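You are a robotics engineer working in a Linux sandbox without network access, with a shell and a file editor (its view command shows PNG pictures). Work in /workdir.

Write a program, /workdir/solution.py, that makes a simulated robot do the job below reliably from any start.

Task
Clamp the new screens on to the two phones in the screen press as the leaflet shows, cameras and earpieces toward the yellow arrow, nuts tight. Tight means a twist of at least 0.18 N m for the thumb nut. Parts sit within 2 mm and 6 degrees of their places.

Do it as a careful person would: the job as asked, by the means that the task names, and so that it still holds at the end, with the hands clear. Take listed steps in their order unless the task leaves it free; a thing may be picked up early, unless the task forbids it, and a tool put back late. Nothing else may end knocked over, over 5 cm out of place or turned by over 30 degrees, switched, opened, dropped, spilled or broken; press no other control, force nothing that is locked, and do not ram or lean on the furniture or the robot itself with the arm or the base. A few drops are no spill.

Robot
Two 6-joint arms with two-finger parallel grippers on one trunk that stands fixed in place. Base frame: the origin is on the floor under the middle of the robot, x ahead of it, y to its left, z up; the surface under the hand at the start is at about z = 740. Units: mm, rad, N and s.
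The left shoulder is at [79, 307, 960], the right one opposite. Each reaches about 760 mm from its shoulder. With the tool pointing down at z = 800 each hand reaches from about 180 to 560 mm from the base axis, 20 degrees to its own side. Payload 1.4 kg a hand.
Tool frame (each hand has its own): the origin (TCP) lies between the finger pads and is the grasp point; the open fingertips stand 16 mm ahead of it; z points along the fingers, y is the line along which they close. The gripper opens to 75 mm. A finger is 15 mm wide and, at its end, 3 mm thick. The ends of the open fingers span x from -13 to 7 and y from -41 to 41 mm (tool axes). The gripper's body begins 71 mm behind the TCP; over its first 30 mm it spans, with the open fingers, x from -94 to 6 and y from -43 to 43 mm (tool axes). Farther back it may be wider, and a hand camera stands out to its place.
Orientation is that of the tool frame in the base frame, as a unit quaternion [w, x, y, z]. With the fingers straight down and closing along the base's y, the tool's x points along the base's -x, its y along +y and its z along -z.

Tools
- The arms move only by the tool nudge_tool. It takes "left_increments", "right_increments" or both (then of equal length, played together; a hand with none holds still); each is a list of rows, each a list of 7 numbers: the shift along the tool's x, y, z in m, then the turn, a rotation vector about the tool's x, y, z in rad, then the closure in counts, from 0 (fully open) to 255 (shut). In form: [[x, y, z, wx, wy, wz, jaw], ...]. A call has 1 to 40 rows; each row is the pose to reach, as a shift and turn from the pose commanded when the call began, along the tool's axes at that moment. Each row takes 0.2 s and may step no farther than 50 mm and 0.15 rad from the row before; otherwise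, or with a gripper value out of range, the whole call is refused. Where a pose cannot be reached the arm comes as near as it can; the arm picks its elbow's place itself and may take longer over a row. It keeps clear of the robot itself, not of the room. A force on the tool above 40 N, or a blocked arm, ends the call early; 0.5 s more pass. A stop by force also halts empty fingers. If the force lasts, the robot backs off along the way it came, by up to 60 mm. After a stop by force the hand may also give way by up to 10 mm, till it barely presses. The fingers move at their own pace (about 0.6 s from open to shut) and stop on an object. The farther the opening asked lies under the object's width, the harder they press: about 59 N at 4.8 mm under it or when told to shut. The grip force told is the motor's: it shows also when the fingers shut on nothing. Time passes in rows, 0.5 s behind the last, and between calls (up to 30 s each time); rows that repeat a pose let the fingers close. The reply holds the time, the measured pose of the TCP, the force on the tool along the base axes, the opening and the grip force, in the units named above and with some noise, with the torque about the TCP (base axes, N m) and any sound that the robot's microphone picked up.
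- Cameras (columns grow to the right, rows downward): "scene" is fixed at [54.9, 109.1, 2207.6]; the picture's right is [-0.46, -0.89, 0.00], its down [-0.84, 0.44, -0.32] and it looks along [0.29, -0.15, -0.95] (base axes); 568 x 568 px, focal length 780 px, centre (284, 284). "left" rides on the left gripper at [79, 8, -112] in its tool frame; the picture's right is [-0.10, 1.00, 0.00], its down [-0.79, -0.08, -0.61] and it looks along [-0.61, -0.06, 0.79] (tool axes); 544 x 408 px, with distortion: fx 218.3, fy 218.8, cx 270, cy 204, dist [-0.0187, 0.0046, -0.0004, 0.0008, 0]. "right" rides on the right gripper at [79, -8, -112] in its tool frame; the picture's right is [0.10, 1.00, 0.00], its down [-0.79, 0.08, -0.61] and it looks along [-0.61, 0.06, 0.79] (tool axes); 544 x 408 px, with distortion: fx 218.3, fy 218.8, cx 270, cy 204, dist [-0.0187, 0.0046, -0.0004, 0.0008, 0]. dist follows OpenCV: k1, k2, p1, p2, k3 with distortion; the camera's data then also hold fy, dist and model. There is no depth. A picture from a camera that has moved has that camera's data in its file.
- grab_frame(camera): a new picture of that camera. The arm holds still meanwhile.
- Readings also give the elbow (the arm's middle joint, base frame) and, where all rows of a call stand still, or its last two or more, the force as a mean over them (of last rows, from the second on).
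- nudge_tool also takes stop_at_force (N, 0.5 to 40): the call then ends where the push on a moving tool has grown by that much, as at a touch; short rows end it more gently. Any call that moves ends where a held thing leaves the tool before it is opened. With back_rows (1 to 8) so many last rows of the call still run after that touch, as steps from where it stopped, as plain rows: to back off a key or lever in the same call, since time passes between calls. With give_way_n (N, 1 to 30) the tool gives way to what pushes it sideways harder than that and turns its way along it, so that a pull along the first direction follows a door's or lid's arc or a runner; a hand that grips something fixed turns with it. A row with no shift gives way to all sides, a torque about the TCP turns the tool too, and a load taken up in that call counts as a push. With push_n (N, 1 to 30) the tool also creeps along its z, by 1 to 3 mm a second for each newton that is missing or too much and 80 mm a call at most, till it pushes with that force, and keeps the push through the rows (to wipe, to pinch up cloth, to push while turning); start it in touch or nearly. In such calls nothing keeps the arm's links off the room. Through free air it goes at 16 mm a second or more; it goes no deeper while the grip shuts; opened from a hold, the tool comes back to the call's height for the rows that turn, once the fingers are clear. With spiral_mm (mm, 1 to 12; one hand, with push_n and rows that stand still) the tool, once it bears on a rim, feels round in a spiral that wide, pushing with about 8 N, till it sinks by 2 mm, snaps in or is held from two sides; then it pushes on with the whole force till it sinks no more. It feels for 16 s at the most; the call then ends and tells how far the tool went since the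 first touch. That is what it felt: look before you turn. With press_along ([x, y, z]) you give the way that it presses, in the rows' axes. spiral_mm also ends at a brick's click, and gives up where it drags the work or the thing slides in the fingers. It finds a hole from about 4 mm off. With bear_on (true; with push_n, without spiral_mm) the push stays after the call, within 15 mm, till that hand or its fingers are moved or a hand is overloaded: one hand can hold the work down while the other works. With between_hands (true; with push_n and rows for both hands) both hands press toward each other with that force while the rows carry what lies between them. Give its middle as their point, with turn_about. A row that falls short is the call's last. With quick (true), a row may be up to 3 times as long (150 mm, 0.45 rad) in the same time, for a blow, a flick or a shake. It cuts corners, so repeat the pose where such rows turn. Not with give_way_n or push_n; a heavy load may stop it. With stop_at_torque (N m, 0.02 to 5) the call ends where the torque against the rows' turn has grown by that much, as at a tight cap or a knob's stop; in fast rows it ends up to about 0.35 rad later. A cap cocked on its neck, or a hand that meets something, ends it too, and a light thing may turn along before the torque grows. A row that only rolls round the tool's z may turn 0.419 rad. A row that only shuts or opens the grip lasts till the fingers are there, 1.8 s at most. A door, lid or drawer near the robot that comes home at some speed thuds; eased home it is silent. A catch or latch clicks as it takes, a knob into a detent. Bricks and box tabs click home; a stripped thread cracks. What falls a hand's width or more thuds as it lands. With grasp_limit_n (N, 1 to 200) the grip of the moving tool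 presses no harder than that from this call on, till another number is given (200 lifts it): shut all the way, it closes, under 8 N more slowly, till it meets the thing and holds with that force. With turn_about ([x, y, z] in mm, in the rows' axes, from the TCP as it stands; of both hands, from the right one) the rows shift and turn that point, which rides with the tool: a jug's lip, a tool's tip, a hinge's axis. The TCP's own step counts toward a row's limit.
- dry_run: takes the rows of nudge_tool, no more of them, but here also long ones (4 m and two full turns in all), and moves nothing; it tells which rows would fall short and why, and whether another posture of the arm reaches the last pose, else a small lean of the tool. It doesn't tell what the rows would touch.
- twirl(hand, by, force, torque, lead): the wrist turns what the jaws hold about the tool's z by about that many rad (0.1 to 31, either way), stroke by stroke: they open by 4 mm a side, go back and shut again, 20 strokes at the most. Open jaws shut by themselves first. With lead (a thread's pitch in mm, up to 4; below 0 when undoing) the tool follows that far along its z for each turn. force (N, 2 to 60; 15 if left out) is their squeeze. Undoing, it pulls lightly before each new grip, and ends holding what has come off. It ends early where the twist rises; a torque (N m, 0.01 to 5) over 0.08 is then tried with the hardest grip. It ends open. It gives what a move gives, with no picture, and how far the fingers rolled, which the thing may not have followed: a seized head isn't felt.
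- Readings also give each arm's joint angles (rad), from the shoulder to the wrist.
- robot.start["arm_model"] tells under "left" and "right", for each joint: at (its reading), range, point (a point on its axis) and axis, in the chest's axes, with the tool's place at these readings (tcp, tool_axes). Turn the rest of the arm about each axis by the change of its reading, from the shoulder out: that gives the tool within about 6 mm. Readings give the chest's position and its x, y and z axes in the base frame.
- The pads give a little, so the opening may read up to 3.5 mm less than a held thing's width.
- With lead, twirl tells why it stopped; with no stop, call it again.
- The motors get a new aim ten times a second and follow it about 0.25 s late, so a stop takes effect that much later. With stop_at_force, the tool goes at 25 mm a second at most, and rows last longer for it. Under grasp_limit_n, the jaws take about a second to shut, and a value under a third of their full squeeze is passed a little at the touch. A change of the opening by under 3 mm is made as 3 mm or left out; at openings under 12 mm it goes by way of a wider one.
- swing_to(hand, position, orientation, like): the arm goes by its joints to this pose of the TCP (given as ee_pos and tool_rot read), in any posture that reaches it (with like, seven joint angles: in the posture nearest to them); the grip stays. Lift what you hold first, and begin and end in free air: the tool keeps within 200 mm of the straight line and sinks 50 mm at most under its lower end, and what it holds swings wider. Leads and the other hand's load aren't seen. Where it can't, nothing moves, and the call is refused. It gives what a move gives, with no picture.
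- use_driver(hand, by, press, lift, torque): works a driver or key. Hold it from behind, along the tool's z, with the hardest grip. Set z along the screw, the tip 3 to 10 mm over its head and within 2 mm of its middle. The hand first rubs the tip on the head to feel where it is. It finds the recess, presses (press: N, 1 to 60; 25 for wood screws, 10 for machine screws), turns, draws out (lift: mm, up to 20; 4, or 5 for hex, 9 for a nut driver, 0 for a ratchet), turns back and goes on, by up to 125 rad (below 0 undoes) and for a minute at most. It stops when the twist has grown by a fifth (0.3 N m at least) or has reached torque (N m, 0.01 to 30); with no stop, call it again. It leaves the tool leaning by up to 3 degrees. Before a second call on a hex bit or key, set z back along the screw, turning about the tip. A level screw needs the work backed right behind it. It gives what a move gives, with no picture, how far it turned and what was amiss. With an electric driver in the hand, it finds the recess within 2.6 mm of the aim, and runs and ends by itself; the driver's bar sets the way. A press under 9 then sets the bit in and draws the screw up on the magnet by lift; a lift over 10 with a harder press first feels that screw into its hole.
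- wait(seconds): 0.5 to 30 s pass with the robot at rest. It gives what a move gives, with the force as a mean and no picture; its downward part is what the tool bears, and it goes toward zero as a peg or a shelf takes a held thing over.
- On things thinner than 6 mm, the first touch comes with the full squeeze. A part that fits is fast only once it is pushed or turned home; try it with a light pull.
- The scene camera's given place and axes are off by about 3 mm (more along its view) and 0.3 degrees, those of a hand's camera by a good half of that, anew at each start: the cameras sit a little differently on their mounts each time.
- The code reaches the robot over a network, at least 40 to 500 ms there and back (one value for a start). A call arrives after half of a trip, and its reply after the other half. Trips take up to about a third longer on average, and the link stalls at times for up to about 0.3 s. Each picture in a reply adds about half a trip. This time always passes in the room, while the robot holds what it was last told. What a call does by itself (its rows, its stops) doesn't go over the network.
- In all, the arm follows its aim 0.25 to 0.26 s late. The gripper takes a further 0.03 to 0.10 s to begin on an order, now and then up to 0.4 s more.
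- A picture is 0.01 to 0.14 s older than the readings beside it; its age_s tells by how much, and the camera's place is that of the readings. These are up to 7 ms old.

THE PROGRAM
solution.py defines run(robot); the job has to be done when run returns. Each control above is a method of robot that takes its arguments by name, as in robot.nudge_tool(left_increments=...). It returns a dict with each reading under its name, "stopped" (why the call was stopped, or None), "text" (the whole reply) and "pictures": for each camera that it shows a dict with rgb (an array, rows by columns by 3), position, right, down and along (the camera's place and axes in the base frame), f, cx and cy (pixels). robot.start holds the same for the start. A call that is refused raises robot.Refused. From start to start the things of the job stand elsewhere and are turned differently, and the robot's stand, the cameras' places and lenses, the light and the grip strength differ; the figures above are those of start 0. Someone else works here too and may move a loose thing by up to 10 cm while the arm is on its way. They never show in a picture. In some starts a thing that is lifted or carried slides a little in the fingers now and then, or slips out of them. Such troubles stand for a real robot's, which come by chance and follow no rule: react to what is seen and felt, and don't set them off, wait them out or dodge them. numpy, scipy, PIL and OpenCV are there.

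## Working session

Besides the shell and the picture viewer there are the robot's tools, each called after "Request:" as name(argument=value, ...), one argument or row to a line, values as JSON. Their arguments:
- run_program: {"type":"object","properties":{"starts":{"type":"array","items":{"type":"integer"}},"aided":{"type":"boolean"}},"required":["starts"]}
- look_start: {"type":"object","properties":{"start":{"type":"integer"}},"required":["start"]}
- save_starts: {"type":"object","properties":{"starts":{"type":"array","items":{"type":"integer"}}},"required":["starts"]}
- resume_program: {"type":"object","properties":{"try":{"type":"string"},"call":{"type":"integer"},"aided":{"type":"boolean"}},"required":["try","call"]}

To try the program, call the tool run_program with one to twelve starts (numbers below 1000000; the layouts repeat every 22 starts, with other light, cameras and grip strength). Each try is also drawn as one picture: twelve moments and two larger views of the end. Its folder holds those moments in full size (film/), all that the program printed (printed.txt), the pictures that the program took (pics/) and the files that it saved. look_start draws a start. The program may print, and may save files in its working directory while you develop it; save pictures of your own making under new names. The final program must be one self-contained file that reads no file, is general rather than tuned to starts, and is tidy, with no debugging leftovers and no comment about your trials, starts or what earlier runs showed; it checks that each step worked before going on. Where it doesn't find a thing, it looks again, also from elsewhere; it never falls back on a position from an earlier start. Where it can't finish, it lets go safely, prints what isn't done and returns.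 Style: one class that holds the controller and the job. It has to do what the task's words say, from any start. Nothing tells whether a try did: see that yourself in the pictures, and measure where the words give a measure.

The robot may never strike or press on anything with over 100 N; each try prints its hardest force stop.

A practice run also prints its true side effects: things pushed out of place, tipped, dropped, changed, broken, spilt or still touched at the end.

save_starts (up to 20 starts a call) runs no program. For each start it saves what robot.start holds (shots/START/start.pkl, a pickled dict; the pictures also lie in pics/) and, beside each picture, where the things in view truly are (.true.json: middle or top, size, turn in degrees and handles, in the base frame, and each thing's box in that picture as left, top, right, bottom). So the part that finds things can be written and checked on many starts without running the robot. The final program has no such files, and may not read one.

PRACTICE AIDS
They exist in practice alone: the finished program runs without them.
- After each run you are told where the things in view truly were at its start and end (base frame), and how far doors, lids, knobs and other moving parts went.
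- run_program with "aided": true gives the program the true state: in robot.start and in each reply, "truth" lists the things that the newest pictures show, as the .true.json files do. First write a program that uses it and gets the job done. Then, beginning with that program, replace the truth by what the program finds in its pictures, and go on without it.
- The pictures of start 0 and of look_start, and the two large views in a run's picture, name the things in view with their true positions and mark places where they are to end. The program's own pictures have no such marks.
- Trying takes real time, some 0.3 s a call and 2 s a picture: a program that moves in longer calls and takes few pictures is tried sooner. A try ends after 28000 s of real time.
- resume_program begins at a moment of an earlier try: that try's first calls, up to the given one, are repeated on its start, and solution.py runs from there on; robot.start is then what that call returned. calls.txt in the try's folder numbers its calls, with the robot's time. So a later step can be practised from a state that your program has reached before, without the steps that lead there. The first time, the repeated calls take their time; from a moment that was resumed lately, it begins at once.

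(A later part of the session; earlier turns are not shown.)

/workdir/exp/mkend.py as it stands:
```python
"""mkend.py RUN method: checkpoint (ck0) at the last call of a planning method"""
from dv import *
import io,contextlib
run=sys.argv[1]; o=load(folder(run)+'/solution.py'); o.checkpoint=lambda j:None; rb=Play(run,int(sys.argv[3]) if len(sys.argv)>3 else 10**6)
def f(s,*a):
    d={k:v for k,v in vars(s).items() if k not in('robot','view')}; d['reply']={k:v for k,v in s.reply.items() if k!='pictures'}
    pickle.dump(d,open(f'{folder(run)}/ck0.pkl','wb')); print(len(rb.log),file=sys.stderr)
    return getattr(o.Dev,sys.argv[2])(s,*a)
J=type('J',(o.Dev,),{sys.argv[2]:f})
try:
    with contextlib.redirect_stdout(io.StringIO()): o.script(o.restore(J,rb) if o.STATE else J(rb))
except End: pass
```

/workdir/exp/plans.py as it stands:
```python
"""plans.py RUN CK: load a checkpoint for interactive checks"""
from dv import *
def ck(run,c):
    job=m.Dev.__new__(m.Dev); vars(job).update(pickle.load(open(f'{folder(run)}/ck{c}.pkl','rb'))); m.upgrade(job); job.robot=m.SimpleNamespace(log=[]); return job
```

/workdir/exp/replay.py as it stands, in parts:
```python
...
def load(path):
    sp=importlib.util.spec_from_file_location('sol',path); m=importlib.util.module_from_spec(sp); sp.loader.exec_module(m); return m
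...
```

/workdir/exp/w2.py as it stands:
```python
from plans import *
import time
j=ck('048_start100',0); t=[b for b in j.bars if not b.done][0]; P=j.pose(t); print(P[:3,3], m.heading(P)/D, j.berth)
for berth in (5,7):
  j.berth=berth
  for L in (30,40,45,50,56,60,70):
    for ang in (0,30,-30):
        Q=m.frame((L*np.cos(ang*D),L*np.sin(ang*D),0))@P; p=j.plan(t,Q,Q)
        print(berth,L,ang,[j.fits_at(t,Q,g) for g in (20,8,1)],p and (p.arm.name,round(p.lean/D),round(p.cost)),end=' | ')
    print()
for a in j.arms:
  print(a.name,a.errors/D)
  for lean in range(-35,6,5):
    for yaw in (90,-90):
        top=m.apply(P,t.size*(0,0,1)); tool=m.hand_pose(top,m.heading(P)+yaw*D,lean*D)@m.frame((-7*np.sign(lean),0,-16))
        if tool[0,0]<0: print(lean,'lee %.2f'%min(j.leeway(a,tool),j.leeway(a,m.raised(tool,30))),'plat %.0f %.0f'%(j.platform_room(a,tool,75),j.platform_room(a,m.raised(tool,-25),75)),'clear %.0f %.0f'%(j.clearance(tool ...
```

Request:
run_program(
  starts=[100,102,122,111,112,116,124,92,95,97,99,101],
)

```text
start 100: the program ran to its end; ended at 2425 s after 858 calls; force stops 0; side effects: none; picture: runs/049_start100/film.png
truly, at the start (base frame, mm): screen press middle [392.0, -173.0, 766.0], turned -103.0 degrees; blue phone mould middle [459.0, -11.0, 745.0], turned -84.0 degrees; screenless blue phone middle [310.0, 146.0, 749.0], turned -93.0 degrees; black phone screen middle [462.0, 138.0, 747.0], turned -93.0 degrees; pressure pad middle [284.0, 39.0, 738.0], turned 84.0 degrees; pressure bar middle [193.0, -131.0, 740.0], turned -6.0 degrees; red phone mould middle [461.0, -357.0, 745.0], turned 78.0 degrees; screenless red phone middle [285.0, -445.0, 749.0], turned -95.0 degrees; white phone screen middle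 [436.0, -459.0, 747.0], turned -95.0 degrees; pressure pad middle [238.0, -308.0, 738.0], turned -100.0 degrees; pressure bar middle [254.0, -150.0, 740.0], turned -9.0 degrees; thumb nut middle [585.0, 91.0, 743.0], turned -99.0 degrees; thumb nut middle [573.0, -149.0, 743.0], turned 171.0 degrees; thumb nut middle [529.0, -211.0, 743.0], turned 148.0 degrees; thumb nut middle [531.0, -270.0, 743.0], turned -103.0 degrees; return box right front ear middle [335.0, 394.0, 736.0], turned to 0.0 degrees (shut 90.0, open 0.0)
truly, at the end (base frame, mm): screen press middle [392.0, -173.0, 766.0], turned -103.0 degrees; blue phone mould middle [402.0, -128.0, 759.0], turned -103.0 degrees; screenless blue phone middle [402.0, -127.0, 760.0], turned -103.0 degrees; black phone screen middle [402.0, -128.0, 765.0], turned -103.0 degrees; pressure pad middle [401.0, -128.0, 769.0], turned 77.0 degrees; pressure bar middle [403.0, -128.0, 778.0], turned -103.0 degrees; red phone mould middle [382.0, -218.0, 759.0], turned 77.0 degrees; screenless red phone middle [382.0, -218.0, 760.0], turned -103.0 degrees; white phone screen middle [381.0, -219.0, 765.0], turned -103.0 degrees; pressure pad middle [382.0, -218.0, 769.0], turned -102.0 degrees; pressure bar middle [382.0, -218.0, 778.0], turned -103.0 degrees; thumb nut middle [324.0, -111.0, 791.0], turned -102.0 degrees; thumb nut middle [480.0, -146.0, 791.0], turned -133.0 degrees; thumb nut middle [304.0, -201.0, 791.0], turned 35.0 degrees; thumb nut middle [460.0, -235.0, 791.0], turned 162.0 degrees; return box right front ear middle [335.0, 394.0, 736.0], turned to 0.0 degrees (shut 90.0, open 0.0)
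truly, parts that move: return box right front ear turns from 90 (shut) to 0 (open) degrees: 0 at the start, 0 to 0 on the way, 0 at the end
Both screens are clamped on, and all four nuts are tight.
calls 858 real 4962 cpu 151

start 102: the program ran to its end; ended at 2205 s after 756 calls; force stops 0; side effects: none; picture: runs/049_start102/film.png
truly, at the start (base frame, mm): screen press middle [484.0, -128.0, 780.0], turned -101.0 degrees; blue phone mould middle [574.0, 43.0, 759.0], turned -111.0 degrees; screenless blue phone middle [486.0, 191.0, 763.0], turned -98.0 degrees; black phone screen middle [637.0, 169.0, 761.0], turned -98.0 degrees; pressure pad middle [365.0, 85.0, 752.0], turned -72.0 degrees; pressure bar middle [297.0, -122.0, 754.0], turned 173.0 degrees; red phone mould middle [527.0, -290.0, 759.0], turned -92.0 degrees; screenless red phone middle [312.0, -401.0, 763.0], turned -94.0 degrees; white phone screen middle [463.0, -410.0, 761.0], turned -94.0 degrees; pressure pad middle [301.0, -293.0, 752.0], turned -92.0 degrees; pressure bar middle [347.0, -106.0, 754.0], turned -5.0 degrees; thumb nut middle [674.0, -56.0, 757.0], turned -102.0 degrees; thumb nut middle [650.0, -113.0, 757.0], turned -116.0 degrees; thumb nut middle [629.0, -189.0, 757.0], turned -117.0 degrees; thumb nut middle [588.0, -438.0, 757.0], turned -16.0 degrees; beige parts mat middle [387.0, -406.0, 754.0], turned -94.0 degrees
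truly, at the end (base frame, mm): screen press middle [484.0, -128.0, 780.0], turned -101.0 degrees; blue phone mould middle [492.0, -83.0, 773.0], turned -101.0 degrees; screenless blue phone middle [492.0, -83.0, 774.0], turned -101.0 degrees; black phone screen middle [492.0, -83.0, 778.0], turned -101.0 degrees; pressure pad middle [492.0, -83.0, 783.0], turned -101.0 degrees; pressure bar middle [476.0, -173.0, 792.0], turned 79.0 degrees; red phone mould middle [475.0, -173.0, 773.0], turned -101.0 degrees; screenless red phone middle [475.0, -173.0, 774.0], turned -101.0 degrees; white phone screen middle [475.0, -173.0, 778.0], turned -101.0 degrees; pressure pad middle [475.0, -173.0, 783.0], turned -101.0 degrees; pressure bar middle [492.0, -83.0, 792.0], turned -101.0 degrees; thumb nut middle [414.0, -68.0, 805.0], turned -128.0 degrees; thumb nut middle [571.0, -98.0, 805.0], turned 151.0 degrees; thumb nut middle [554.0, -188.0, 805.0], turned 161.0 degrees; thumb nut middle [397.0, -158.0, 805.0], turned -49.0 degrees; beige parts mat middle [387.0, -406.0, 754.0], turned -94.0 degrees
truly, parts that move: return box right front ear turns from 90 (shut) to 0 (open) degrees: 0 at the start, 0 to 0 on the way, 0 at the end
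Both screens are clamped on, and all four nuts are tight.
calls 756 real 3779 cpu 115

start 122: the program ran to its end; ended at 1810 s after 686 calls; force stops 0; side effects: none; picture: runs/049_start122/film.png
truly, at the start (base frame, mm): screen press middle [392.0, -173.0, 763.0], turned -103.0 degrees; blue phone mould middle [459.0, -11.0, 743.0], turned -84.0 degrees; screenless blue phone middle [310.0, 146.0, 746.0], turned -93.0 degrees; black phone screen middle [462.0, 139.0, 744.0], turned -93.0 degrees; pressure pad middle [284.0, 39.0, 736.0], turned 84.0 degrees; pressure bar middle [193.0, -131.0, 737.0], turned -6.0 degrees; red phone mould middle [462.0, -357.0, 743.0], turned 78.0 degrees; screenless red phone middle [285.0, -445.0, 746.0], turned -95.0 degrees; white phone screen middle [436.0, -459.0, 744.0], turned -95.0 degrees; pressure pad middle [238.0, -308.0, 736.0], turned -100.0 degrees; pressure bar middle [254.0, -149.0, 737.0], turned -9.0 degrees; thumb nut middle [585.0, 91.0, 740.0], turned -99.0 degrees; thumb nut middle [573.0, -149.0, 740.0], turned 171.0 degrees; thumb nut middle [529.0, -211.0, 740.0], turned 148.0 degrees; thumb nut middle [531.0, -270.0, 740.0], turned -103.0 degrees; brown parts mat middle [386.0, 143.0, 738.0], turned -93.0 degrees
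truly, at the end (base frame, mm): screen press middle [392.0, -173.0, 763.0], turned -103.0 degrees; blue phone mould middle [402.0, -128.0, 757.0], turned -103.0 degrees; screenless blue phone middle [402.0, -128.0, 757.0], turned -102.0 degrees; black phone screen middle [402.0, -128.0, 762.0], turned -103.0 degrees; pressure pad middle [402.0, -128.0, 767.0], turned 77.0 degrees; pressure bar middle [402.0, -128.0, 775.0], turned -103.0 degrees; red phone mould middle [382.0, -218.0, 757.0], turned 77.0 degrees; screenless red phone middle [382.0, -219.0, 757.0], turned -103.0 degrees; white phone screen middle [382.0, -219.0, 762.0], turned -103.0 degrees; pressure pad middle [382.0, -218.0, 767.0], turned -102.0 degrees; pressure bar middle [382.0, -217.0, 775.0], turned -103.0 degrees; thumb nut middle [324.0, -111.0, 788.0], turned -40.0 degrees; thumb nut middle [481.0, -145.0, 788.0], turned -99.0 degrees; thumb nut middle [304.0, -200.0, 788.0], turned 45.0 degrees; thumb nut middle [461.0, -235.0, 788.0], turned 109.0 degrees; return box right front ear middle [335.0, 394.0, 734.0], turned to 0.0 degrees (shut 90.0, open 0.0)
truly, parts that move: return box right front ear turns from 90 (shut) to 0 (open) degrees: 0 at the start, 0 to 0 on the way, 0 at the end; return box inner wall turns from 90 (shut) to 0 (open) degrees: 0 at the start, 0 to 0 on the way, 0 at the end
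Both screens are clamped on, and all four nuts are tight.
calls 686 real 3362 cpu 95

start 111: the program ran to its end; ended at 898 s after 265 calls; force stops 0; side effects: none; picture: runs/049_start111/film.png
truly, at the start (base frame, mm): screen press middle [402.0, -222.0, 762.0], turned -108.0 degrees; blue phone mould middle [486.0, -87.0, 741.0], turned -103.0 degrees; screenless blue phone middle [365.0, 64.0, 745.0], turned -109.0 degrees; black phone screen middle [509.0, 14.0, 743.0], turned -109.0 degrees; pressure pad middle [320.0, -35.0, 734.0], turned 78.0 degrees; pressure bar middle [199.0, -189.0, 736.0], turned -14.0 degrees; red phone mould middle [381.0, -387.0, 741.0], turned -105.0 degrees; screenless red phone middle [183.0, -513.0, 745.0], turned -93.0 degrees; white phone screen middle [335.0, -520.0, 743.0], turned -93.0 degrees; pressure pad middle [212.0, -352.0, 734.0], turned 71.0 degrees; pressure bar middle [263.0, -197.0, 736.0], turned -15.0 degrees; thumb nut middle [563.0, -258.0, 739.0], turned -25.0 degrees; thumb nut middle [601.0, -141.0, 739.0], turned 163.0 degrees; thumb nut middle [615.0, -437.0, 739.0], turned 153.0 degrees; thumb nut middle [521.0, -473.0, 739.0], turned -90.0 degrees; return box right front ear middle [408.0, 333.0, 732.0], turned to 0.0 degrees (shut 90.0, open 0.0)
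truly, at the end (base frame, mm): screen press middle [402.0, -222.0, 762.0], turned -108.0 degrees; blue phone mould middle [416.0, -179.0, 755.0], turned -108.0 degrees; screenless blue phone middle [416.0, -178.0, 756.0], turned -108.0 degrees; black phone screen middle [416.0, -178.0, 761.0], turned -108.0 degrees; pressure pad middle [416.0, -179.0, 765.0], turned 72.0 degrees; pressure bar middle [199.0, -189.0, 736.0], turned -14.0 degrees; red phone mould middle [389.0, -266.0, 755.0], turned -108.0 degrees; screenless red phone middle [389.0, -266.0, 756.0], turned -108.0 degrees; white phone screen middle [388.0, -266.0, 761.0], turned -108.0 degrees; pressure pad middle [389.0, -266.0, 765.0], turned 72.0 degrees; pressure bar middle [416.0, -179.0, 774.0], turned -108.0 degrees; thumb nut middle [563.0, -258.0, 739.0], turned -25.0 degrees; thumb nut middle [601.0, -141.0, 739.0], turned 163.0 degrees; thumb nut middle [615.0, -437.0, 739.0], turned 153.0 degrees; thumb nut middle [521.0, -473.0, 739.0], turned -90.0 degrees; beige parts mat middle [259.0, -516.0, 736.0], turned -93.0 degrees
truly, parts that move: return box right front ear turns from 90 (shut) to 0 (open) degrees: 0 at the start, 0 to 0 on the way, 0 at the end; return box inner wall turns from 90 (shut) to 0 (open) degrees: 0 at the start, 0 to 0 on the way, 0 at the end
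Trying again: neither hand can get at the bar.
Trying again: neither hand can get at the bar.
Trying again: neither hand can get at the bar.
Trying again: neither hand can get at the bar.
Trying again: neither hand can get at the bar.
Trying again: neither hand can get at the bar.
Trying again: neither hand can get at the bar.
Trying again: neither hand can get at the bar.
Trying again: neither hand can get at the bar.
Trying again: neither hand can get at the bar.
Trying again: neither hand can get at the bar.
Trying again: neither hand can get at the bar.
Giving up: neither hand can get at the bar.
Not in place: bar, nut, nut, nut, nut
Nuts that are not tight: 4
calls 265 real 1299 cpu 360

start 112: the program ran to its end; ended at 1832 s after 682 calls; force stops 0; side effects: none; picture: runs/049_start112/film.png
truly, at the start (base frame, mm): screen press middle [411.0, -141.0, 773.0], turned -94.0 degrees; blue phone mould middle [449.0, 20.0, 752.0], turned -94.0 degrees; screenless blue phone middle [284.0, 141.0, 756.0], turned -84.0 degrees; black phone screen middle [435.0, 158.0, 754.0], turned -84.0 degrees; pressure pad middle [274.0, 29.0, 745.0], turned -93.0 degrees; pressure bar middle [206.0, -111.0, 747.0], turned -7.0 degrees; red phone mould middle [436.0, -286.0, 752.0], turned -91.0 degrees; screenless red phone middle [300.0, -415.0, 756.0], turned -96.0 degrees; white phone screen middle [452.0, -431.0, 754.0], turned -96.0 degrees; pressure pad middle [263.0, -320.0, 745.0], turned -93.0 degrees; pressure bar middle [266.0, -136.0, 747.0], turned -3.0 degrees; thumb nut middle [558.0, -65.0, 750.0], turned -65.0 degrees; thumb nut middle [564.0, -147.0, 750.0], turned -59.0 degrees; thumb nut middle [645.0, 123.0, 750.0],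 turned 75.0 degrees; thumb nut middle [549.0, -222.0, 750.0], turned -84.0 degrees; green cable box middle [312.0, 324.0, 754.0], turned -95.0 degrees
truly, at the end (base frame, mm): screen press middle [411.0, -141.0, 773.0], turned -94.0 degrees; blue phone mould middle [414.0, -96.0, 766.0], turned -94.0 degrees; screenless blue phone middle [414.0, -96.0, 767.0], turned -94.0 degrees; black phone screen middle [414.0, -96.0, 772.0], turned -94.0 degrees; pressure pad middle [414.0, -96.0, 776.0], turned -94.0 degrees; pressure bar middle [415.0, -96.0, 785.0], turned -94.0 degrees; red phone mould middle [407.0, -188.0, 766.0], turned -94.0 degrees; screenless red phone middle [407.0, -188.0, 767.0], turned -94.0 degrees; white phone screen middle [407.0, -188.0, 772.0], turned -95.0 degrees; pressure pad middle [407.0, -188.0, 776.0], turned -94.0 degrees; pressure bar middle [408.0, -188.0, 785.0], turned -94.0 degrees; thumb nut middle [494.0, -102.0, 798.0], turned -132.0 degrees; thumb nut middle [328.0, -181.0, 798.0], turned 35.0 degrees; thumb nut middle [335.0, -90.0, 798.0], turned 84.0 degrees; thumb nut middle [487.0, -193.0, 798.0], turned 152.0 degrees; green cable box middle [312.0, 324.0, 754.0], turned -95.0 degrees
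truly, parts that move: return box right front ear turns from 90 (shut) to 0 (open) degrees: 0 at the start, 0 to 0 on the way, 0 at the end
Both screens are clamped on, and all four nuts are tight.
calls 682 real 3378 cpu 97

start 116: the program ran to its end; ended at 2283 s after 897 calls; force stops 0; side effects: none; picture: runs/049_start116/film.png
truly, at the start (base frame, mm): screen press middle [420.0, -162.0, 767.0], turned -8.0 degrees; blue phone mould middle [502.0, -5.0, 746.0], turned -96.0 degrees; screenless blue phone middle [417.0, 127.0, 750.0], turned -90.0 degrees; black phone screen middle [569.0, 128.0, 748.0], turned -90.0 degrees; pressure pad middle [314.0, 19.0, 739.0], turned -112.0 degrees; pressure bar middle [203.0, -136.0, 741.0], turned -1.0 degrees; red phone mould middle [419.0, -314.0, 746.0], turned -99.0 degrees; screenless red phone middle [247.0, -412.0, 750.0], turned -98.0 degrees; white phone screen middle [398.0, -434.0, 748.0], turned -98.0 degrees; pressure pad middle [221.0, -281.0, 739.0], turned -98.0 degrees; pressure bar middle [291.0, -128.0, 741.0], turned -1.0 degrees; thumb nut middle [579.0, -104.0, 744.0], turned -106.0 degrees; thumb nut middle [547.0, -174.0, 744.0], turned -90.0 degrees; thumb nut middle [560.0, -322.0, 744.0], turned -163.0 degrees; thumb nut middle [439.0, -530.0, 744.0], turned 34.0 degrees; beige parts mat middle [322.0, -423.0, 741.0], turned -98.0 degrees
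truly, at the end (base frame, mm): screen press middle [420.0, -163.0, 767.0], turned -8.0 degrees; blue phone mould middle [375.0, -157.0, 760.0], turned -8.0 degrees; screenless blue phone middle [375.0, -156.0, 761.0], turned -8.0 degrees; black phone screen middle [375.0, -157.0, 765.0], turned -8.0 degrees; pressure pad middle [466.0, -170.0, 770.0], turned 172.0 degrees; pressure bar middle [374.0, -156.0, 779.0], turned -8.0 degrees; red phone mould middle [466.0, -170.0, 760.0], turned -8.0 degrees; screenless red phone middle [466.0, -170.0, 761.0], turned -8.0 degrees; white phone screen middle [466.0, -170.0, 765.0], turned -8.0 degrees; pressure pad middle [375.0, -156.0, 770.0], turned -8.0 degrees; pressure bar middle [465.0, -169.0, 779.0], turned -8.0 degrees; thumb nut middle [477.0, -90.0, 792.0], turned -116.0 degrees; thumb nut middle [386.0, -77.0, 792.0], turned 162.0 degrees; thumb nut middle [454.0, -248.0, 792.0], turned -173.0 degrees; thumb nut middle [363.0, -235.0, 792.0], turned 123.0 degrees; beige parts mat middle [322.0, -423.0, 741.0], turned -98.0 degrees
truly, parts that move: return box right front ear turns from 90 (shut) to 0 (open) degrees: 0 at the start, 0 to 0 on the way, 0 at the end; return box inner wall turns from 90 (shut) to 0 (open) degrees: 0 at the start, 0 to 0 on the way, 0 at the end
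Both screens are clamped on, and all four nuts are tight.
calls 897 real 4104 cpu 147

start 124: the program ran to its end; ended at 1933 s after 793 calls; force stops 0; side effects: none; picture: runs/049_start124/film.png
truly, at the start (base frame, mm): screen press middle [484.0, -128.0, 765.0], turned -101.0 degrees; blue phone mould middle [574.0, 43.0, 745.0], turned -111.0 degrees; screenless blue phone middle [486.0, 191.0, 748.0], turned -98.0 degrees; black phone screen middle [637.0, 169.0, 746.0], turned -98.0 degrees; pressure pad middle [365.0, 85.0, 738.0], turned -72.0 degrees; pressure bar middle [297.0, -122.0, 739.0], turned 173.0 degrees; red phone mould middle [527.0, -290.0, 745.0], turned -92.0 degrees; screenless red phone middle [311.0, -401.0, 748.0], turned -94.0 degrees; white phone screen middle [463.0, -411.0, 746.0], turned -94.0 degrees; pressure pad middle [301.0, -293.0, 738.0], turned -92.0 degrees; pressure bar middle [347.0, -106.0, 739.0], turned -5.0 degrees; thumb nut middle [674.0, -56.0, 742.0], turned -102.0 degrees; thumb nut middle [650.0, -113.0, 742.0], turned -116.0 degrees; thumb nut middle [629.0, -189.0, 742.0], turned -117.0 degrees; thumb nut middle [587.0, -438.0, 742.0], turned -16.0 degrees; return box right front ear middle [411.0, 428.0, 736.0], turned to 0.0 degrees (shut 90.0, open 0.0)
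truly, at the end (base frame, mm): screen press middle [484.0, -128.0, 765.0], turned -101.0 degrees; blue phone mould middle [492.0, -83.0, 759.0], turned -101.0 degrees; screenless blue phone middle [492.0, -83.0, 759.0], turned -101.0 degrees; black phone screen middle [492.0, -83.0, 764.0], turned -101.0 degrees; pressure pad middle [492.0, -83.0, 768.0], turned -101.0 degrees; pressure bar middle [475.0, -173.0, 777.0], turned 79.0 degrees; red phone mould middle [475.0, -173.0, 759.0], turned -101.0 degrees; screenless red phone middle [475.0, -173.0, 759.0], turned -101.0 degrees; white phone screen middle [475.0, -173.0, 764.0], turned -101.0 degrees; pressure pad middle [475.0, -173.0, 768.0], turned -101.0 degrees; pressure bar middle [493.0, -83.0, 777.0], turned -101.0 degrees; thumb nut middle [414.0, -68.0, 790.0], turned -104.0 degrees; thumb nut middle [571.0, -98.0, 790.0], turned 168.0 degrees; thumb nut middle [554.0, -188.0, 790.0], turned 155.0 degrees; thumb nut middle [397.0, -158.0, 790.0], turned -30.0 degrees; beige parts mat middle [387.0, -406.0, 740.0], turned -94.0 degrees
truly, parts that move: return box right front ear turns from 90 (shut) to 0 (open) degrees: 0 at the start, 0 to 0 on the way, 0 at the end
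Trying again: the nut is not where it was.
Both screens are clamped on, and all four nuts are tight.
calls 793 real 3594 cpu 127

start 92: the program ran to its end; ended at 1956 s after 708 calls; force stops 0; side effects: none; picture: runs/049_start92/film.png
truly, at the start (base frame, mm): screen press middle [469.0, -188.0, 775.0], turned -101.0 degrees; blue phone mould middle [526.0, -34.0, 754.0], turned -93.0 degrees; screenless blue phone middle [388.0, 105.0, 758.0], turned -100.0 degrees; black phone screen middle [538.0, 80.0, 756.0], turned -100.0 degrees; pressure pad middle [337.0, 4.0, 747.0], turned -105.0 degrees; pressure bar middle [270.0, -147.0, 748.0], turned -7.0 degrees; red phone mould middle [501.0, -352.0, 754.0], turned -103.0 degrees; screenless red phone middle [271.0, -449.0, 758.0], turned -99.0 degrees; white phone screen middle [421.0, -472.0, 756.0], turned -99.0 degrees; pressure pad middle [328.0, -321.0, 747.0], turned -110.0 degrees; pressure bar middle [333.0, -147.0, 748.0], turned -9.0 degrees; thumb nut middle [637.0, -148.0, 751.0], turned -87.0 degrees; thumb nut middle [664.0, -58.0, 751.0], turned -23.0 degrees; thumb nut middle [617.0, -199.0, 751.0], turned -71.0 degrees; thumb nut middle [604.0, -468.0, 751.0], turned -17.0 degrees; return box right front ear middle [436.0, 378.0, 745.0], turned to 0.0 degrees (shut 90.0, open 0.0)
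truly, at the end (base frame, mm): screen press middle [469.0, -188.0, 775.0], turned -101.0 degrees; blue phone mould middle [477.0, -142.0, 768.0], turned -101.0 degrees; screenless blue phone middle [478.0, -142.0, 768.0], turned -101.0 degrees; black phone screen middle [478.0, -143.0, 773.0], turned -101.0 degrees; pressure pad middle [478.0, -142.0, 778.0], turned -101.0 degrees; pressure bar middle [460.0, -233.0, 786.0], turned -101.0 degrees; red phone mould middle [460.0, -233.0, 768.0], turned -101.0 degrees; screenless red phone middle [459.0, -233.0, 768.0], turned -101.0 degrees; white phone screen middle [460.0, -234.0, 773.0], turned -101.0 degrees; pressure pad middle [460.0, -233.0, 778.0], turned -101.0 degrees; pressure bar middle [477.0, -143.0, 786.0], turned -101.0 degrees; thumb nut middle [556.0, -158.0, 799.0], turned -178.0 degrees; thumb nut middle [399.0, -128.0, 799.0], turned -58.0 degrees; thumb nut middle [539.0, -248.0, 799.0], turned -157.0 degrees; thumb nut middle [382.0, -218.0, 799.0], turned -43.0 degrees; beige parts mat middle [346.0, -461.0, 749.0], turned -99.0 degrees
truly, parts that move: return box right front ear turns from 90 (shut) to 0 (open) degrees: 0 at the start, 0 to 0 on the way, 0 at the end; return box inner wall turns from 90 (shut) to 0 (open) degrees: 0 at the start, 0 to 0 on the way, 0 at the end
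Both screens are clamped on, and all four nuts are tight.
calls 708 real 3715 cpu 107

start 95: the program ran to its end; ended at 1885 s after 683 calls; force stops 0; side effects: none; picture: runs/049_start95/film.png
truly, at the start (base frame, mm): screen press middle [397.0, -122.0, 778.0], turned -99.0 degrees; blue phone mould middle [510.0, 240.0, 757.0], turned 78.0 degrees; screenless blue phone middle [321.0, 164.0, 761.0], turned -99.0 degrees; black phone screen middle [471.0, 140.0, 759.0], turned -99.0 degrees; pressure pad middle [399.0, 30.0, 750.0], turned 88.0 degrees; pressure bar middle [214.0, -50.0, 751.0], turned -11.0 degrees; red phone mould middle [410.0, -269.0, 757.0], turned -98.0 degrees; screenless red phone middle [231.0, -418.0, 761.0], turned -87.0 degrees; white phone screen middle [383.0, -409.0, 759.0], turned -87.0 degrees; pressure pad middle [241.0, -247.0, 750.0], turned -99.0 degrees; pressure bar middle [265.0, -81.0, 751.0], turned -10.0 degrees; thumb nut middle [573.0, -141.0, 754.0], turned -93.0 degrees; thumb nut middle [520.0, 14.0, 754.0], turned 2.0 degrees; thumb nut middle [542.0, -219.0, 754.0], turned -146.0 degrees; thumb nut middle [527.0, -332.0, 754.0], turned 163.0 degrees; brown parts mat middle [396.0, 152.0, 752.0], turned -99.0 degrees
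truly, at the end (base frame, mm): screen press middle [397.0, -122.0, 778.0], turned -99.0 degrees; blue phone mould middle [404.0, -77.0, 771.0], turned 81.0 degrees; screenless blue phone middle [404.0, -77.0, 772.0], turned -99.0 degrees; black phone screen middle [404.0, -77.0, 776.0], turned -99.0 degrees; pressure pad middle [404.0, -77.0, 781.0], turned 81.0 degrees; pressure bar middle [390.0, -167.0, 789.0], turned -99.0 degrees; red phone mould middle [389.0, -167.0, 771.0], turned -100.0 degrees; screenless red phone middle [390.0, -167.0, 772.0], turned -100.0 degrees; white phone screen middle [389.0, -167.0, 776.0], turned -99.0 degrees; pressure pad middle [389.0, -167.0, 781.0], turned -100.0 degrees; pressure bar middle [404.0, -77.0, 789.0], turned -99.0 degrees; thumb nut middle [484.0, -89.0, 802.0], turned -140.0 degrees; thumb nut middle [326.0, -64.0, 802.0], turned -43.0 degrees; thumb nut middle [469.0, -180.0, 802.0], turned -117.0 degrees; thumb nut middle [311.0, -154.0, 802.0], turned 72.0 degrees; beige parts mat middle [307.0, -413.0, 752.0], turned -87.0 degrees
truly, parts that move: return box right front ear turns from 90 (shut) to 0 (open) degrees: 0 at the start, 0 to 0 on the way, 0 at the end
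Trying again: stopped in row 16 (left hand): the held thing left the tool; the commanded pose is now the measured one.
Trying again: the nut is not where it was.
Both screens are clamped on, and all four nuts are tight.
calls 683 real 3407 cpu 109

start 97: the program ran to its end; ended at 2034 s after 774 calls; force stops 0; side effects: none; picture: runs/049_start97/film.png
truly, at the start (base frame, mm): screen press middle [449.0, -138.0, 771.0], turned -104.0 degrees; blue phone mould middle [510.0, 25.0, 750.0], turned -100.0 degrees; screenless blue phone middle [472.0, 181.0, 754.0], turned -90.0 degrees; black phone screen middle [624.0, 182.0, 752.0], turned -90.0 degrees; pressure pad middle [310.0, 60.0, 743.0], turned -105.0 degrees; pressure bar middle [244.0, -72.0, 745.0], turned -5.0 degrees; red phone mould middle [459.0, -287.0, 750.0], turned -100.0 degrees; screenless red phone middle [264.0, -426.0, 754.0], turned -84.0 degrees; white phone screen middle [415.0, -411.0, 752.0], turned -84.0 degrees; pressure pad middle [267.0, -260.0, 743.0], turned -90.0 degrees; pressure bar middle [303.0, -98.0, 745.0], turned -16.0 degrees; thumb nut middle [629.0, -57.0, 748.0], turned -123.0 degrees; thumb nut middle [583.0, -218.0, 748.0], turned -75.0 degrees; thumb nut middle [668.0, 31.0, 748.0], turned -40.0 degrees; thumb nut middle [615.0, -168.0, 748.0], turned 115.0 degrees; green cable box middle [409.0, 338.0, 752.0], turned -103.0 degrees
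truly, at the end (base frame, mm): screen press middle [449.0, -138.0, 771.0], turned -104.0 degrees; blue phone mould middle [459.0, -94.0, 764.0], turned -104.0 degrees; screenless blue phone middle [459.0, -93.0, 765.0], turned -104.0 degrees; black phone screen middle [459.0, -94.0, 769.0], turned -104.0 degrees; pressure pad middle [459.0, -93.0, 774.0], turned 76.0 degrees; pressure bar middle [459.0, -94.0, 782.0], turned -104.0 degrees; red phone mould middle [438.0, -183.0, 764.0], turned -104.0 degrees; screenless red phone middle [437.0, -183.0, 765.0], turned -104.0 degrees; white phone screen middle [437.0, -183.0, 769.0], turned -104.0 degrees; pressure pad middle [438.0, -183.0, 774.0], turned -104.0 degrees; pressure bar middle [438.0, -183.0, 782.0], turned -104.0 degrees; thumb nut middle [538.0, -113.0, 795.0], turned 99.0 degrees; thumb nut middle [515.0, -202.0, 795.0], turned -178.0 degrees; thumb nut middle [382.0, -75.0, 795.0], turned -117.0 degrees; thumb nut middle [360.0, -164.0, 795.0], turned 44.0 degrees; beige parts mat middle [339.0, -419.0, 745.0], turned -84.0 degrees
truly, parts that move: return box right front ear turns from 90 (shut) to 0 (open) degrees: 0 at the start, 0 to 0 on the way, 0 at the end; return box right side turns from 90 (shut) to 0 (open) degrees: 0 at the start, 0 to 0 on the way, 0 at the end
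Both screens are clamped on, and all four nuts are tight.
calls 774 real 3623 cpu 122

start 99: the program ran to its end; ended at 1789 s after 706 calls; force stops 0; side effects: none; picture: runs/049_start99/film.png
truly, at the start (base frame, mm): screen press middle [421.0, -76.0, 773.0], turned -92.0 degrees; blue phone mould middle [460.0, 66.0, 752.0], turned -95.0 degrees; screenless blue phone middle [325.0, 194.0, 756.0], turned -90.0 degrees; black phone screen middle [477.0, 193.0, 754.0], turned -90.0 degrees; pressure pad middle [270.0, 80.0, 745.0], turned -100.0 degrees; pressure bar middle [226.0, -77.0, 746.0], turned -6.0 degrees; red phone mould middle [489.0, -231.0, 752.0], turned -90.0 degrees; screenless red phone middle [290.0, -339.0, 756.0], turned -96.0 degrees; white phone screen middle [441.0, -355.0, 754.0], turned -96.0 degrees; pressure pad middle [305.0, -232.0, 745.0], turned -98.0 degrees; pressure bar middle [278.0, -72.0, 746.0], turned -2.0 degrees; thumb nut middle [607.0, 146.0, 749.0], turned -71.0 degrees; thumb nut middle [583.0, -322.0, 749.0], turned 83.0 degrees; thumb nut middle [597.0, 6.0, 749.0], turned 161.0 degrees; thumb nut middle [606.0, -104.0, 749.0], turned 166.0 degrees; green cable box middle [314.0, 377.0, 753.0], turned -94.0 degrees
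truly, at the end (base frame, mm): screen press middle [421.0, -76.0, 773.0], turned -92.0 degrees; blue phone mould middle [422.0, -31.0, 766.0], turned -91.0 degrees; screenless blue phone middle [422.0, -30.0, 766.0], turned -91.0 degrees; black phone screen middle [422.0, -31.0, 771.0], turned -91.0 degrees; pressure pad middle [422.0, -30.0, 776.0], turned -91.0 degrees; pressure bar middle [420.0, -123.0, 784.0], turned -92.0 degrees; red phone mould middle [419.0, -122.0, 766.0], turned -92.0 degrees; screenless red phone middle [419.0, -122.0, 766.0], turned -92.0 degrees; white phone screen middle [420.0, -122.0, 771.0], turned -92.0 degrees; pressure pad middle [420.0, -122.0, 776.0], turned -92.0 degrees; pressure bar middle [422.0, -31.0, 784.0], turned -92.0 degrees; thumb nut middle [343.0, -28.0, 797.0], turned -78.0 degrees; thumb nut middle [340.0, -120.0, 797.0], turned -47.0 degrees; thumb nut middle [502.0, -33.0, 797.0], turned 121.0 degrees; thumb nut middle [500.0, -125.0, 797.0], turned 85.0 degrees; green cable box middle [314.0, 377.0, 753.0], turned -94.0 degrees
Trying again: the pad is not where it was.
Both screens are clamped on, and all four nuts are tight.
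calls 706 real 3256 cpu 93

start 101: the program ran to its end; ended at 1798 s after 683 calls; force stops 0; side effects: none; picture: runs/049_start101/film.png
truly, at the start (base frame, mm): screen press middle [409.0, -101.0, 766.0], turned -99.0 degrees; blue phone mould middle [471.0, 93.0, 745.0], turned -101.0 degrees; screenless blue phone middle [394.0, 226.0, 749.0], turned -103.0 degrees; black phone screen middle [543.0, 193.0, 747.0], turned -103.0 degrees; pressure pad middle [270.0, 74.0, 738.0], turned -93.0 degrees; pressure bar middle [222.0, -87.0, 740.0], turned -7.0 degrees; red phone mould middle [508.0, -288.0, 745.0], turned -102.0 degrees; screenless red phone middle [364.0, -383.0, 749.0], turned -108.0 degrees; white phone screen middle [508.0, -430.0, 747.0], turned -108.0 degrees; pressure pad middle [233.0, -246.0, 738.0], turned 89.0 degrees; pressure bar middle [273.0, -79.0, 740.0], turned -8.0 degrees; thumb nut middle [610.0, 11.0, 743.0], turned -42.0 degrees; thumb nut middle [527.0, -216.0, 743.0], turned -89.0 degrees; thumb nut middle [549.0, -134.0, 743.0], turned -67.0 degrees; thumb nut middle [605.0, -76.0, 743.0], turned 73.0 degrees; green cable box middle [357.0, 364.0, 747.0], turned -101.0 degrees
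truly, at the end (base frame, mm): screen press middle [409.0, -101.0, 766.0], turned -99.0 degrees; blue phone mould middle [416.0, -55.0, 759.0], turned -99.0 degrees; screenless blue phone middle [416.0, -55.0, 760.0], turned -99.0 degrees; black phone screen middle [415.0, -56.0, 765.0], turned -99.0 degrees; pressure pad middle [416.0, -55.0, 769.0], turned -99.0 degrees; pressure bar middle [402.0, -146.0, 778.0], turned -99.0 degrees; red phone mould middle [401.0, -147.0, 759.0], turned -99.0 degrees; screenless red phone middle [401.0, -146.0, 760.0], turned -99.0 degrees; white phone screen middle [401.0, -147.0, 765.0], turned -99.0 degrees; pressure pad middle [401.0, -146.0, 769.0], turned 81.0 degrees; pressure bar middle [416.0, -55.0, 778.0], turned -99.0 degrees; thumb nut middle [337.0, -43.0, 791.0], turned 9.0 degrees; thumb nut middle [323.0, -134.0, 791.0], turned 178.0 degrees; thumb nut middle [481.0, -159.0, 791.0], turned -64.0 degrees; thumb nut middle [495.0, -68.0, 791.0], turned -37.0 degrees; green cable box middle [357.0, 364.0, 747.0], turned -101.0 degrees
Both screens are clamped on, and all four nuts are tight.
calls 683 real 3432 cpu 89
```

```bash
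cd /workdir/exp && grep -n -m3 TROUBLE ../runs/049_start111/dev.txt; c=$(grep -m1 TROUBLE ../runs/049_start111/dev.txt | grep -o '^\[[0-9]*' | tr -d '['); timeout 500 python3 mkend.py 049_start111 plan_drag $c; sed -i "s/j=ck('048_start100',0)/j=ck(sys.argv[1],0)/; s/for berth in (5,7)/for berth in (5,)/; s/t.size\*(0,0,1))/t.size*(0,-.28*np.sign(P[1,0]),1))/; s/tool,-25/tool,-15/" w2.py; python3 w2.py 049_start111; for s in 100 122 112 116 95; do grep -h -A12 DRAG ../runs/049_start$s/dev.txt | grep -E "DRAG|cand|servo" | cut -c1-120; grep -h "PICK bar" ../runs/049_start$s/dev.txt; done
```

```text
346:[230] TROUBLE neither hand can get at the bar
369:[233] TROUBLE neither hand can get at the bar
391:[236] TROUBLE neither hand can get at the bar
[ 199.6 -186.   729.7] 74.92735472398434 5.0
5 30 0 [True, True, True] ('right', -5, 13) | 5 30 30 [True, True, True] ('right', -15, 29) | 5 30 -30 [True, True, True] ('right', -10, 28) | 
5 40 0 [True, True, True] ('right', 5, 1) | 5 40 30 [True, True, True] ('right', 0, 4) | 5 40 -30 [True, True, True] ('right', 0, 4) | 
5 45 0 [True, True, True] ('right', 5, 1) | 5 45 30 [True, True, True] ('right', 5, 1) | 5 45 -30 [True, True, True] ('right', 5, 1) | 
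5 50 0 [True, True, True] ('right', 5, 1) | 5 50 30 [True, True, True] ('right', 5, 1) | 5 50 -30 [True, True, True] ('right', 5, 1) | 
5 56 0 [True, True, True] ('right', 5, 1) | 5 56 30 [True, True, True] ('right', 5, 1) | 5 56 -30 [True, True, True] ('right', 5, 1) | 
5 60 0 [True, True, True] ('right', 5, 1) | 5 60 30 [True, True, True] ('right', 5, 1) | 5 60 -30 [True, True, True] ('right', 5, 1) | 
5 70 0 [False, True, True] ('right', 5, 1) | 5 70 30 [True, True, True] ('right', 5, 1) | 5 70 -30 [False, True, True] ('right', 5, 1) | 
right [-0.4  0.6  0.   1.6 -2.3 -1.7  0.   0.3 -0.1  2.9  1.6 -0. ]
-35 lee 0.58 plat 9 9 clear -7 -9
-30 lee 0.65 plat 8 8 clear -9 -10
-25 lee 0.68 plat 8 7 clear -8 -2
-20 lee 0.61 plat 8 4 clear -6 0
-15 lee 0.53 plat 7 -1 clear 4 6
-10 lee 0.46 plat 7 -7 clear 20 13
-5 lee 0.39 plat 2 -13 clear 20 20
0 lee 0.35 plat -6 -21 clear 20 20
5 lee 0.31 plat -13 -28 clear 20 20
left [ 0.2  0.5  0.7  2.   1.1  0.7  0.  -0.1 -0.1 -0.1 -0.   0. ]
-35 lee -1.00 plat -14 -10 clear -7 -9
-30 lee -1.00 plat -11 -7 clear -9 -10
-25 lee -1.00 plat -8 -6 clear -8 -2
-20 lee -1.00 plat -7 -5 clear -6 0
-15 lee -1.00 plat -5 -5 clear 4 6
-10 lee -1.00 plat -5 -9 clear 20 13
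-5 lee -1.00 plat -5 -15 clear 20 20
0 lee 0.02 plat -7 -22 clear 20 20
5 lee 0.17 plat -14 -29 clear 20 20
[217] DRAG bar [ 193.7 -131.1  734.7] [50.  0.]
[223]    servo tool [ 0.6 -0.4 -0.6 -0.1 -0.1 -0.1] 0.3
[229] DRAG bar [ 202.  -131.   735.2] [30.  0.]
[234]    servo tool [-0.3 -0.2 -0.1 -0.1  0.2 -0.2] 0.1
[239]   cand bar [ 208. -129.    0.] [0. 0. 1.] 1.00 1.00 0
[239] DRAG bar [ 207.4 -130.4  734.7] [30.  0.]
[244]    servo tool [ 0.6 -0.6  0.5  0.2 -0.  -0. ] 0.2
[249]   cand bar [ 208. -129.    0.] [0. 0. 1.] 1.00 1.00 0
[249] DRAG bar [ 207.3 -130.5  734.6] [30.  0.]
[254]    servo tool [ 0.3 -0.8 -0.8  0.1  0.2  0.2] 0.4
[259]   cand bar [ 208. -129.    0.] [0. 0. 1.] 1.00 1.00 0
[259] DRAG bar [ 207.1 -130.7  734.5] [30.  0.]
[264]    servo tool [-0.2 -0.4  0.  -0.1 -0.2  0.1] 0.1
[269]   cand bar [ 208. -129.    0.] [0. 0. 1.] 1.00 1.00 0
[269] DRAG bar [ 206.7 -130.7  734.5] [30.  0.]
[274]    servo tool [-0.3  0.  -0.2  0.   0.2 -0.2] 0.1
[279]   cand bar [ 205. -132.    0.] [0. 0. 1.] 1.00 1.00 0
[279] DRAG bar [ 206.4 -130.6  734.6] [30.  0.]
[284]    servo tool [ 0.7 -0.6  0.7  0.1  0.3  0.1] 0.3
[289]   cand bar [ 205. -132.    0.] [0. 0. 1.] 1.00 1.00 0
[289] DRAG bar [ 205.8 -130.9  734.6] [30.  0.]
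[294]    servo tool [ 0.   0.6 -0.6 -0.   0.1  0. ] 0.3
[299]   cand bar [ 205. -132.    0.] [0. 0. 1.] 1.00 1.00 0
[299] DRAG bar [ 205.7 -130.9  734.5] [30.  0.]
[304]    servo tool [ 0.2  0.2  0.1  0.1 -0.1  0. ] 0.1
[309]   cand bar [ 205. -132.    0.] [0. 0. 1.] 1.00 1.00 0
[309] DRAG bar [ 205.8 -131.2  734.1] [30.  0.]
[314]    servo tool [ 0.3 -0.2  0.  -0.1 -0.1 -0.3] 0.1
[319]   cand bar [ 220. -129.    0.] [0. 0. 1.] 1.00 1.00 0
[195] PICK bar right lean 5 cost 1 [-0.9  0.  18.5] at [ 254.4 -149.6  734.3]
[319] PICK bar right lean -5 cost 20 [ 0.9  0.  18.5] at [ 221.1 -128.4  734.4]
[233] DRAG bar [ 194.4 -129.9  731.8] [50.  0.]
[238]    servo tool [ 0.7  0.4 -0.   0.   0.   0. ] 0.2
[243]   cand bar [ 223. -129.    0.] [0. 0. 1.] 1.00 1.00 0
[213] PICK bar right lean 5 cost 1 [-0.9  0.  18.5] at [ 254.8 -148.6  731.3]
[243] PICK bar right lean 5 cost 13 [-0.9  0.  18.5] at [ 224.3 -130.   731.4]
[219] DRAG bar [ 204.8 -110.8  740.4] [50.  0.]
[224]    servo tool [ 0.5 -0.5 -0.2 -0.2  0.2 -0. ] 0.2
[229]   cand bar [ 229. -108.    0.] [0. 0. 1.] 1.00 1.00 0
[197] PICK bar right lean 5 cost 1 [-0.9  0.  18.5] at [ 265.2 -135.6  740. ]
[229] PICK bar right lean 5 cost 1 [-0.9  0.  18.5] at [ 227.4 -110.3  740.2]
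[347] DRAG bar [ 199.3 -138.5  735.6] [50.  0.]
[352]    servo tool [-0.9  0.  -1.  -0.1 -0.3 -0.1] 0.5
[357]   cand bar [ 217. -138.    0.] [0. 0. 1.] 1.00 1.00 1
[357] DRAG bar [ 218.2 -138.8  735.4] [50.  0.]
[362]    servo tool [ 1.  -1.5  1.2  0.3  0.4 -0.2] 0.6
[367]   cand bar [ 223. -141.    0.] [0. 0. 1.] 1.00 1.00 1
[367] DRAG bar [ 222.8 -139.5  735.7] [50.  0.]
[372]    servo tool [-0.8 -0.1 -0.5  0.  -0.4  0. ] 0.3
[377]   cand bar [ 223. -138.    0.] [0. 0. 1.] 1.00 1.00 1
[377] DRAG bar [ 223.7 -139.7  735.7] [50.  0.]
[382]    servo tool [ 0.1 -0.   0.   0.1 -0.3  0.2] 0.1
[387]   cand bar [ 226. -141.    0.] [0. 0. 1.] 1.00 0.99 1
[387] DRAG bar [ 224.2 -140.   736. ] [50.  0.]
[392]    servo tool [ 0.6 -0.6  0.1 -0.   0.  -0. ] 0.2
[397]   cand bar [ 226. -141.    0.] [0. 0. 1.] 1.00 1.00 1
[397] DRAG bar [ 225.4 -140.2  735.8] [50.  0.]
[402]    servo tool [ 0.3 -0.6 -0.1  0.2 -0.3  0.2] 0.2
[407]   cand bar [ 226. -141.    0.] [0. 0. 1.] 1.00 0.97 1
[321] PICK bar right lean 5 cost 1 [-0.9  0.  18.5] at [ 286.7 -130.4  735.3]
[407] PICK bar right lean 5 cost 11 [-0.9  0.  18.5] at [ 225.6 -140.4  736.1]
[219] PICK bar right lean 5 cost 1 [-0.9  0.  18.5] at [267.4 -78.3 744.6]
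[244] PICK bar right lean -15 cost 29 [ 2.7  0.  19.3] at [217.5 -47.2 744.8]230
```

```bash
cd /workdir/exp && cat > w5.py <<'EOF'
from dv import *
import re
from scipy.spatial.transform import Rotation as R
for d in sorted(glob.glob('/workdir/runs/0[2-9]*')):
    try: L=open(d+'/dev.txt').read().splitlines()
    except Exception: continue
    ev=[l for l in L if 'DRAG bar' in l or 'PICK bar' in l]
    if not any('DRAG' in l for l in ev): continue
    st,log=pickle.load(open(d+'/log.pkl','rb')); o=[]
    for a,b in zip(ev,ev[1:]):
        if 'DRAG' not in a: continue
        k0,k1=[int(re.findall(r'\d+',x)[0]) for x in (a,b)]
        p0=np.array(re.findall(r'-?\d+\.\d*',a)[:2],float); p1=np.array(re.findall(r'-?\d+\.\d*',b.split(' at ')[-1])[:2],float)
        for k in range(k0,k1):
            n,kw,c=log[k]
            if n=='nudge_tool' and log[k+1][0]=='nudge_tool' and len(list(log[k+1][1].values())[0])==2 and k>k0+3:
                h=list(kw)[0].split('_')[0]; w,x,y,z=c[h+'_tool_rot']; M=R.from_quat([x,y,z,w]).as_matrix(); pre=log[k-2][2]
                o.append('%s lean%.0f hand%.0f,%.0f bar%.0f F%s'%(h[0],M[0,2]*57,*(np.array(c[h+'_ee_pos'])-pre[h+'_ee_pos'])[[0,2]],(p1-p0)[0],np.round(np.array(c[h+'_wrist_force'])[[0,2]]))); break
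    print(os.path.basename(d),' | '.join(o[:4]))
EOF
python3 w5.py
```

```text
026_start29 r lean-14 hand22,-2 bar13 F[-5.  6.]
027_start28 r lean-17 hand62,-2 bar38 F[-4.  4.]
027_start29 r lean-14 hand21,-2 bar12 F[-3. 10.]
027_start34 r lean-13 hand15,-1 bar10 F[-8.  5.] | r lean-14 hand9,-1 bar3 F[-11.   8.]
031_start45 r lean-1 hand44,-2 bar26 F[-6.  7.]
031_start46 r lean-6 hand43,-2 bar33 F[-4.  5.]
032_start46 r lean-6 hand42,-2 bar28 F[-5.  5.]
032_start56 l lean-6 hand47,-1 bar35 F[-6.  4.]
034_start6 r lean-8 hand44,-2 bar22 F[-4.  4.]
035_start67 r lean-8 hand56,-8 bar84 F[-4.  4.]
035_start78 l lean-17 hand48,-1 bar39 F[-5.  7.]
037_start6 r lean-7 hand48,-4 bar24 F[-4.  4.]
038_start11 r lean-7 hand41,-4 bar30 F[-5.  5.]
041_start1 r lean-10 hand47,-4 bar29 F[-4.  5.]
045_start12 l lean-7 hand45,-1 bar36 F[-5.  5.]
045_start2 r lean-13 hand30,-2 bar23 F[-9.  6.]
046_start6 r lean-7 hand49,-3 bar22 F[-5.  3.]
047_start1 r lean-10 hand49,-3 bar26 F[-4.  4.]
048_start100 
048_start89 r lean-2 hand43,-3 bar25 F[-4.  5.]
048_start90 r lean-12 hand31,-3 bar22 F[-8.  7.]
048_start94 r lean0 hand37,-3 bar23 F[-7.  5.]
049_start100 l lean-18 hand22,4 bar8 F[-12.   7.] | r lean-19 hand15,-2 bar5 F[-10.   5.] | r lean-17 hand29,-3 bar15 F[-2.  5.]
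049_start112 r lean-13 hand31,-1 bar23 F[-10.   5.]
049_start116 r lean-25 hand28,-0 bar19 F[-9.  5.]
049_start122 r lean-16 hand50,-6 bar30 F[-2.  5.]
```

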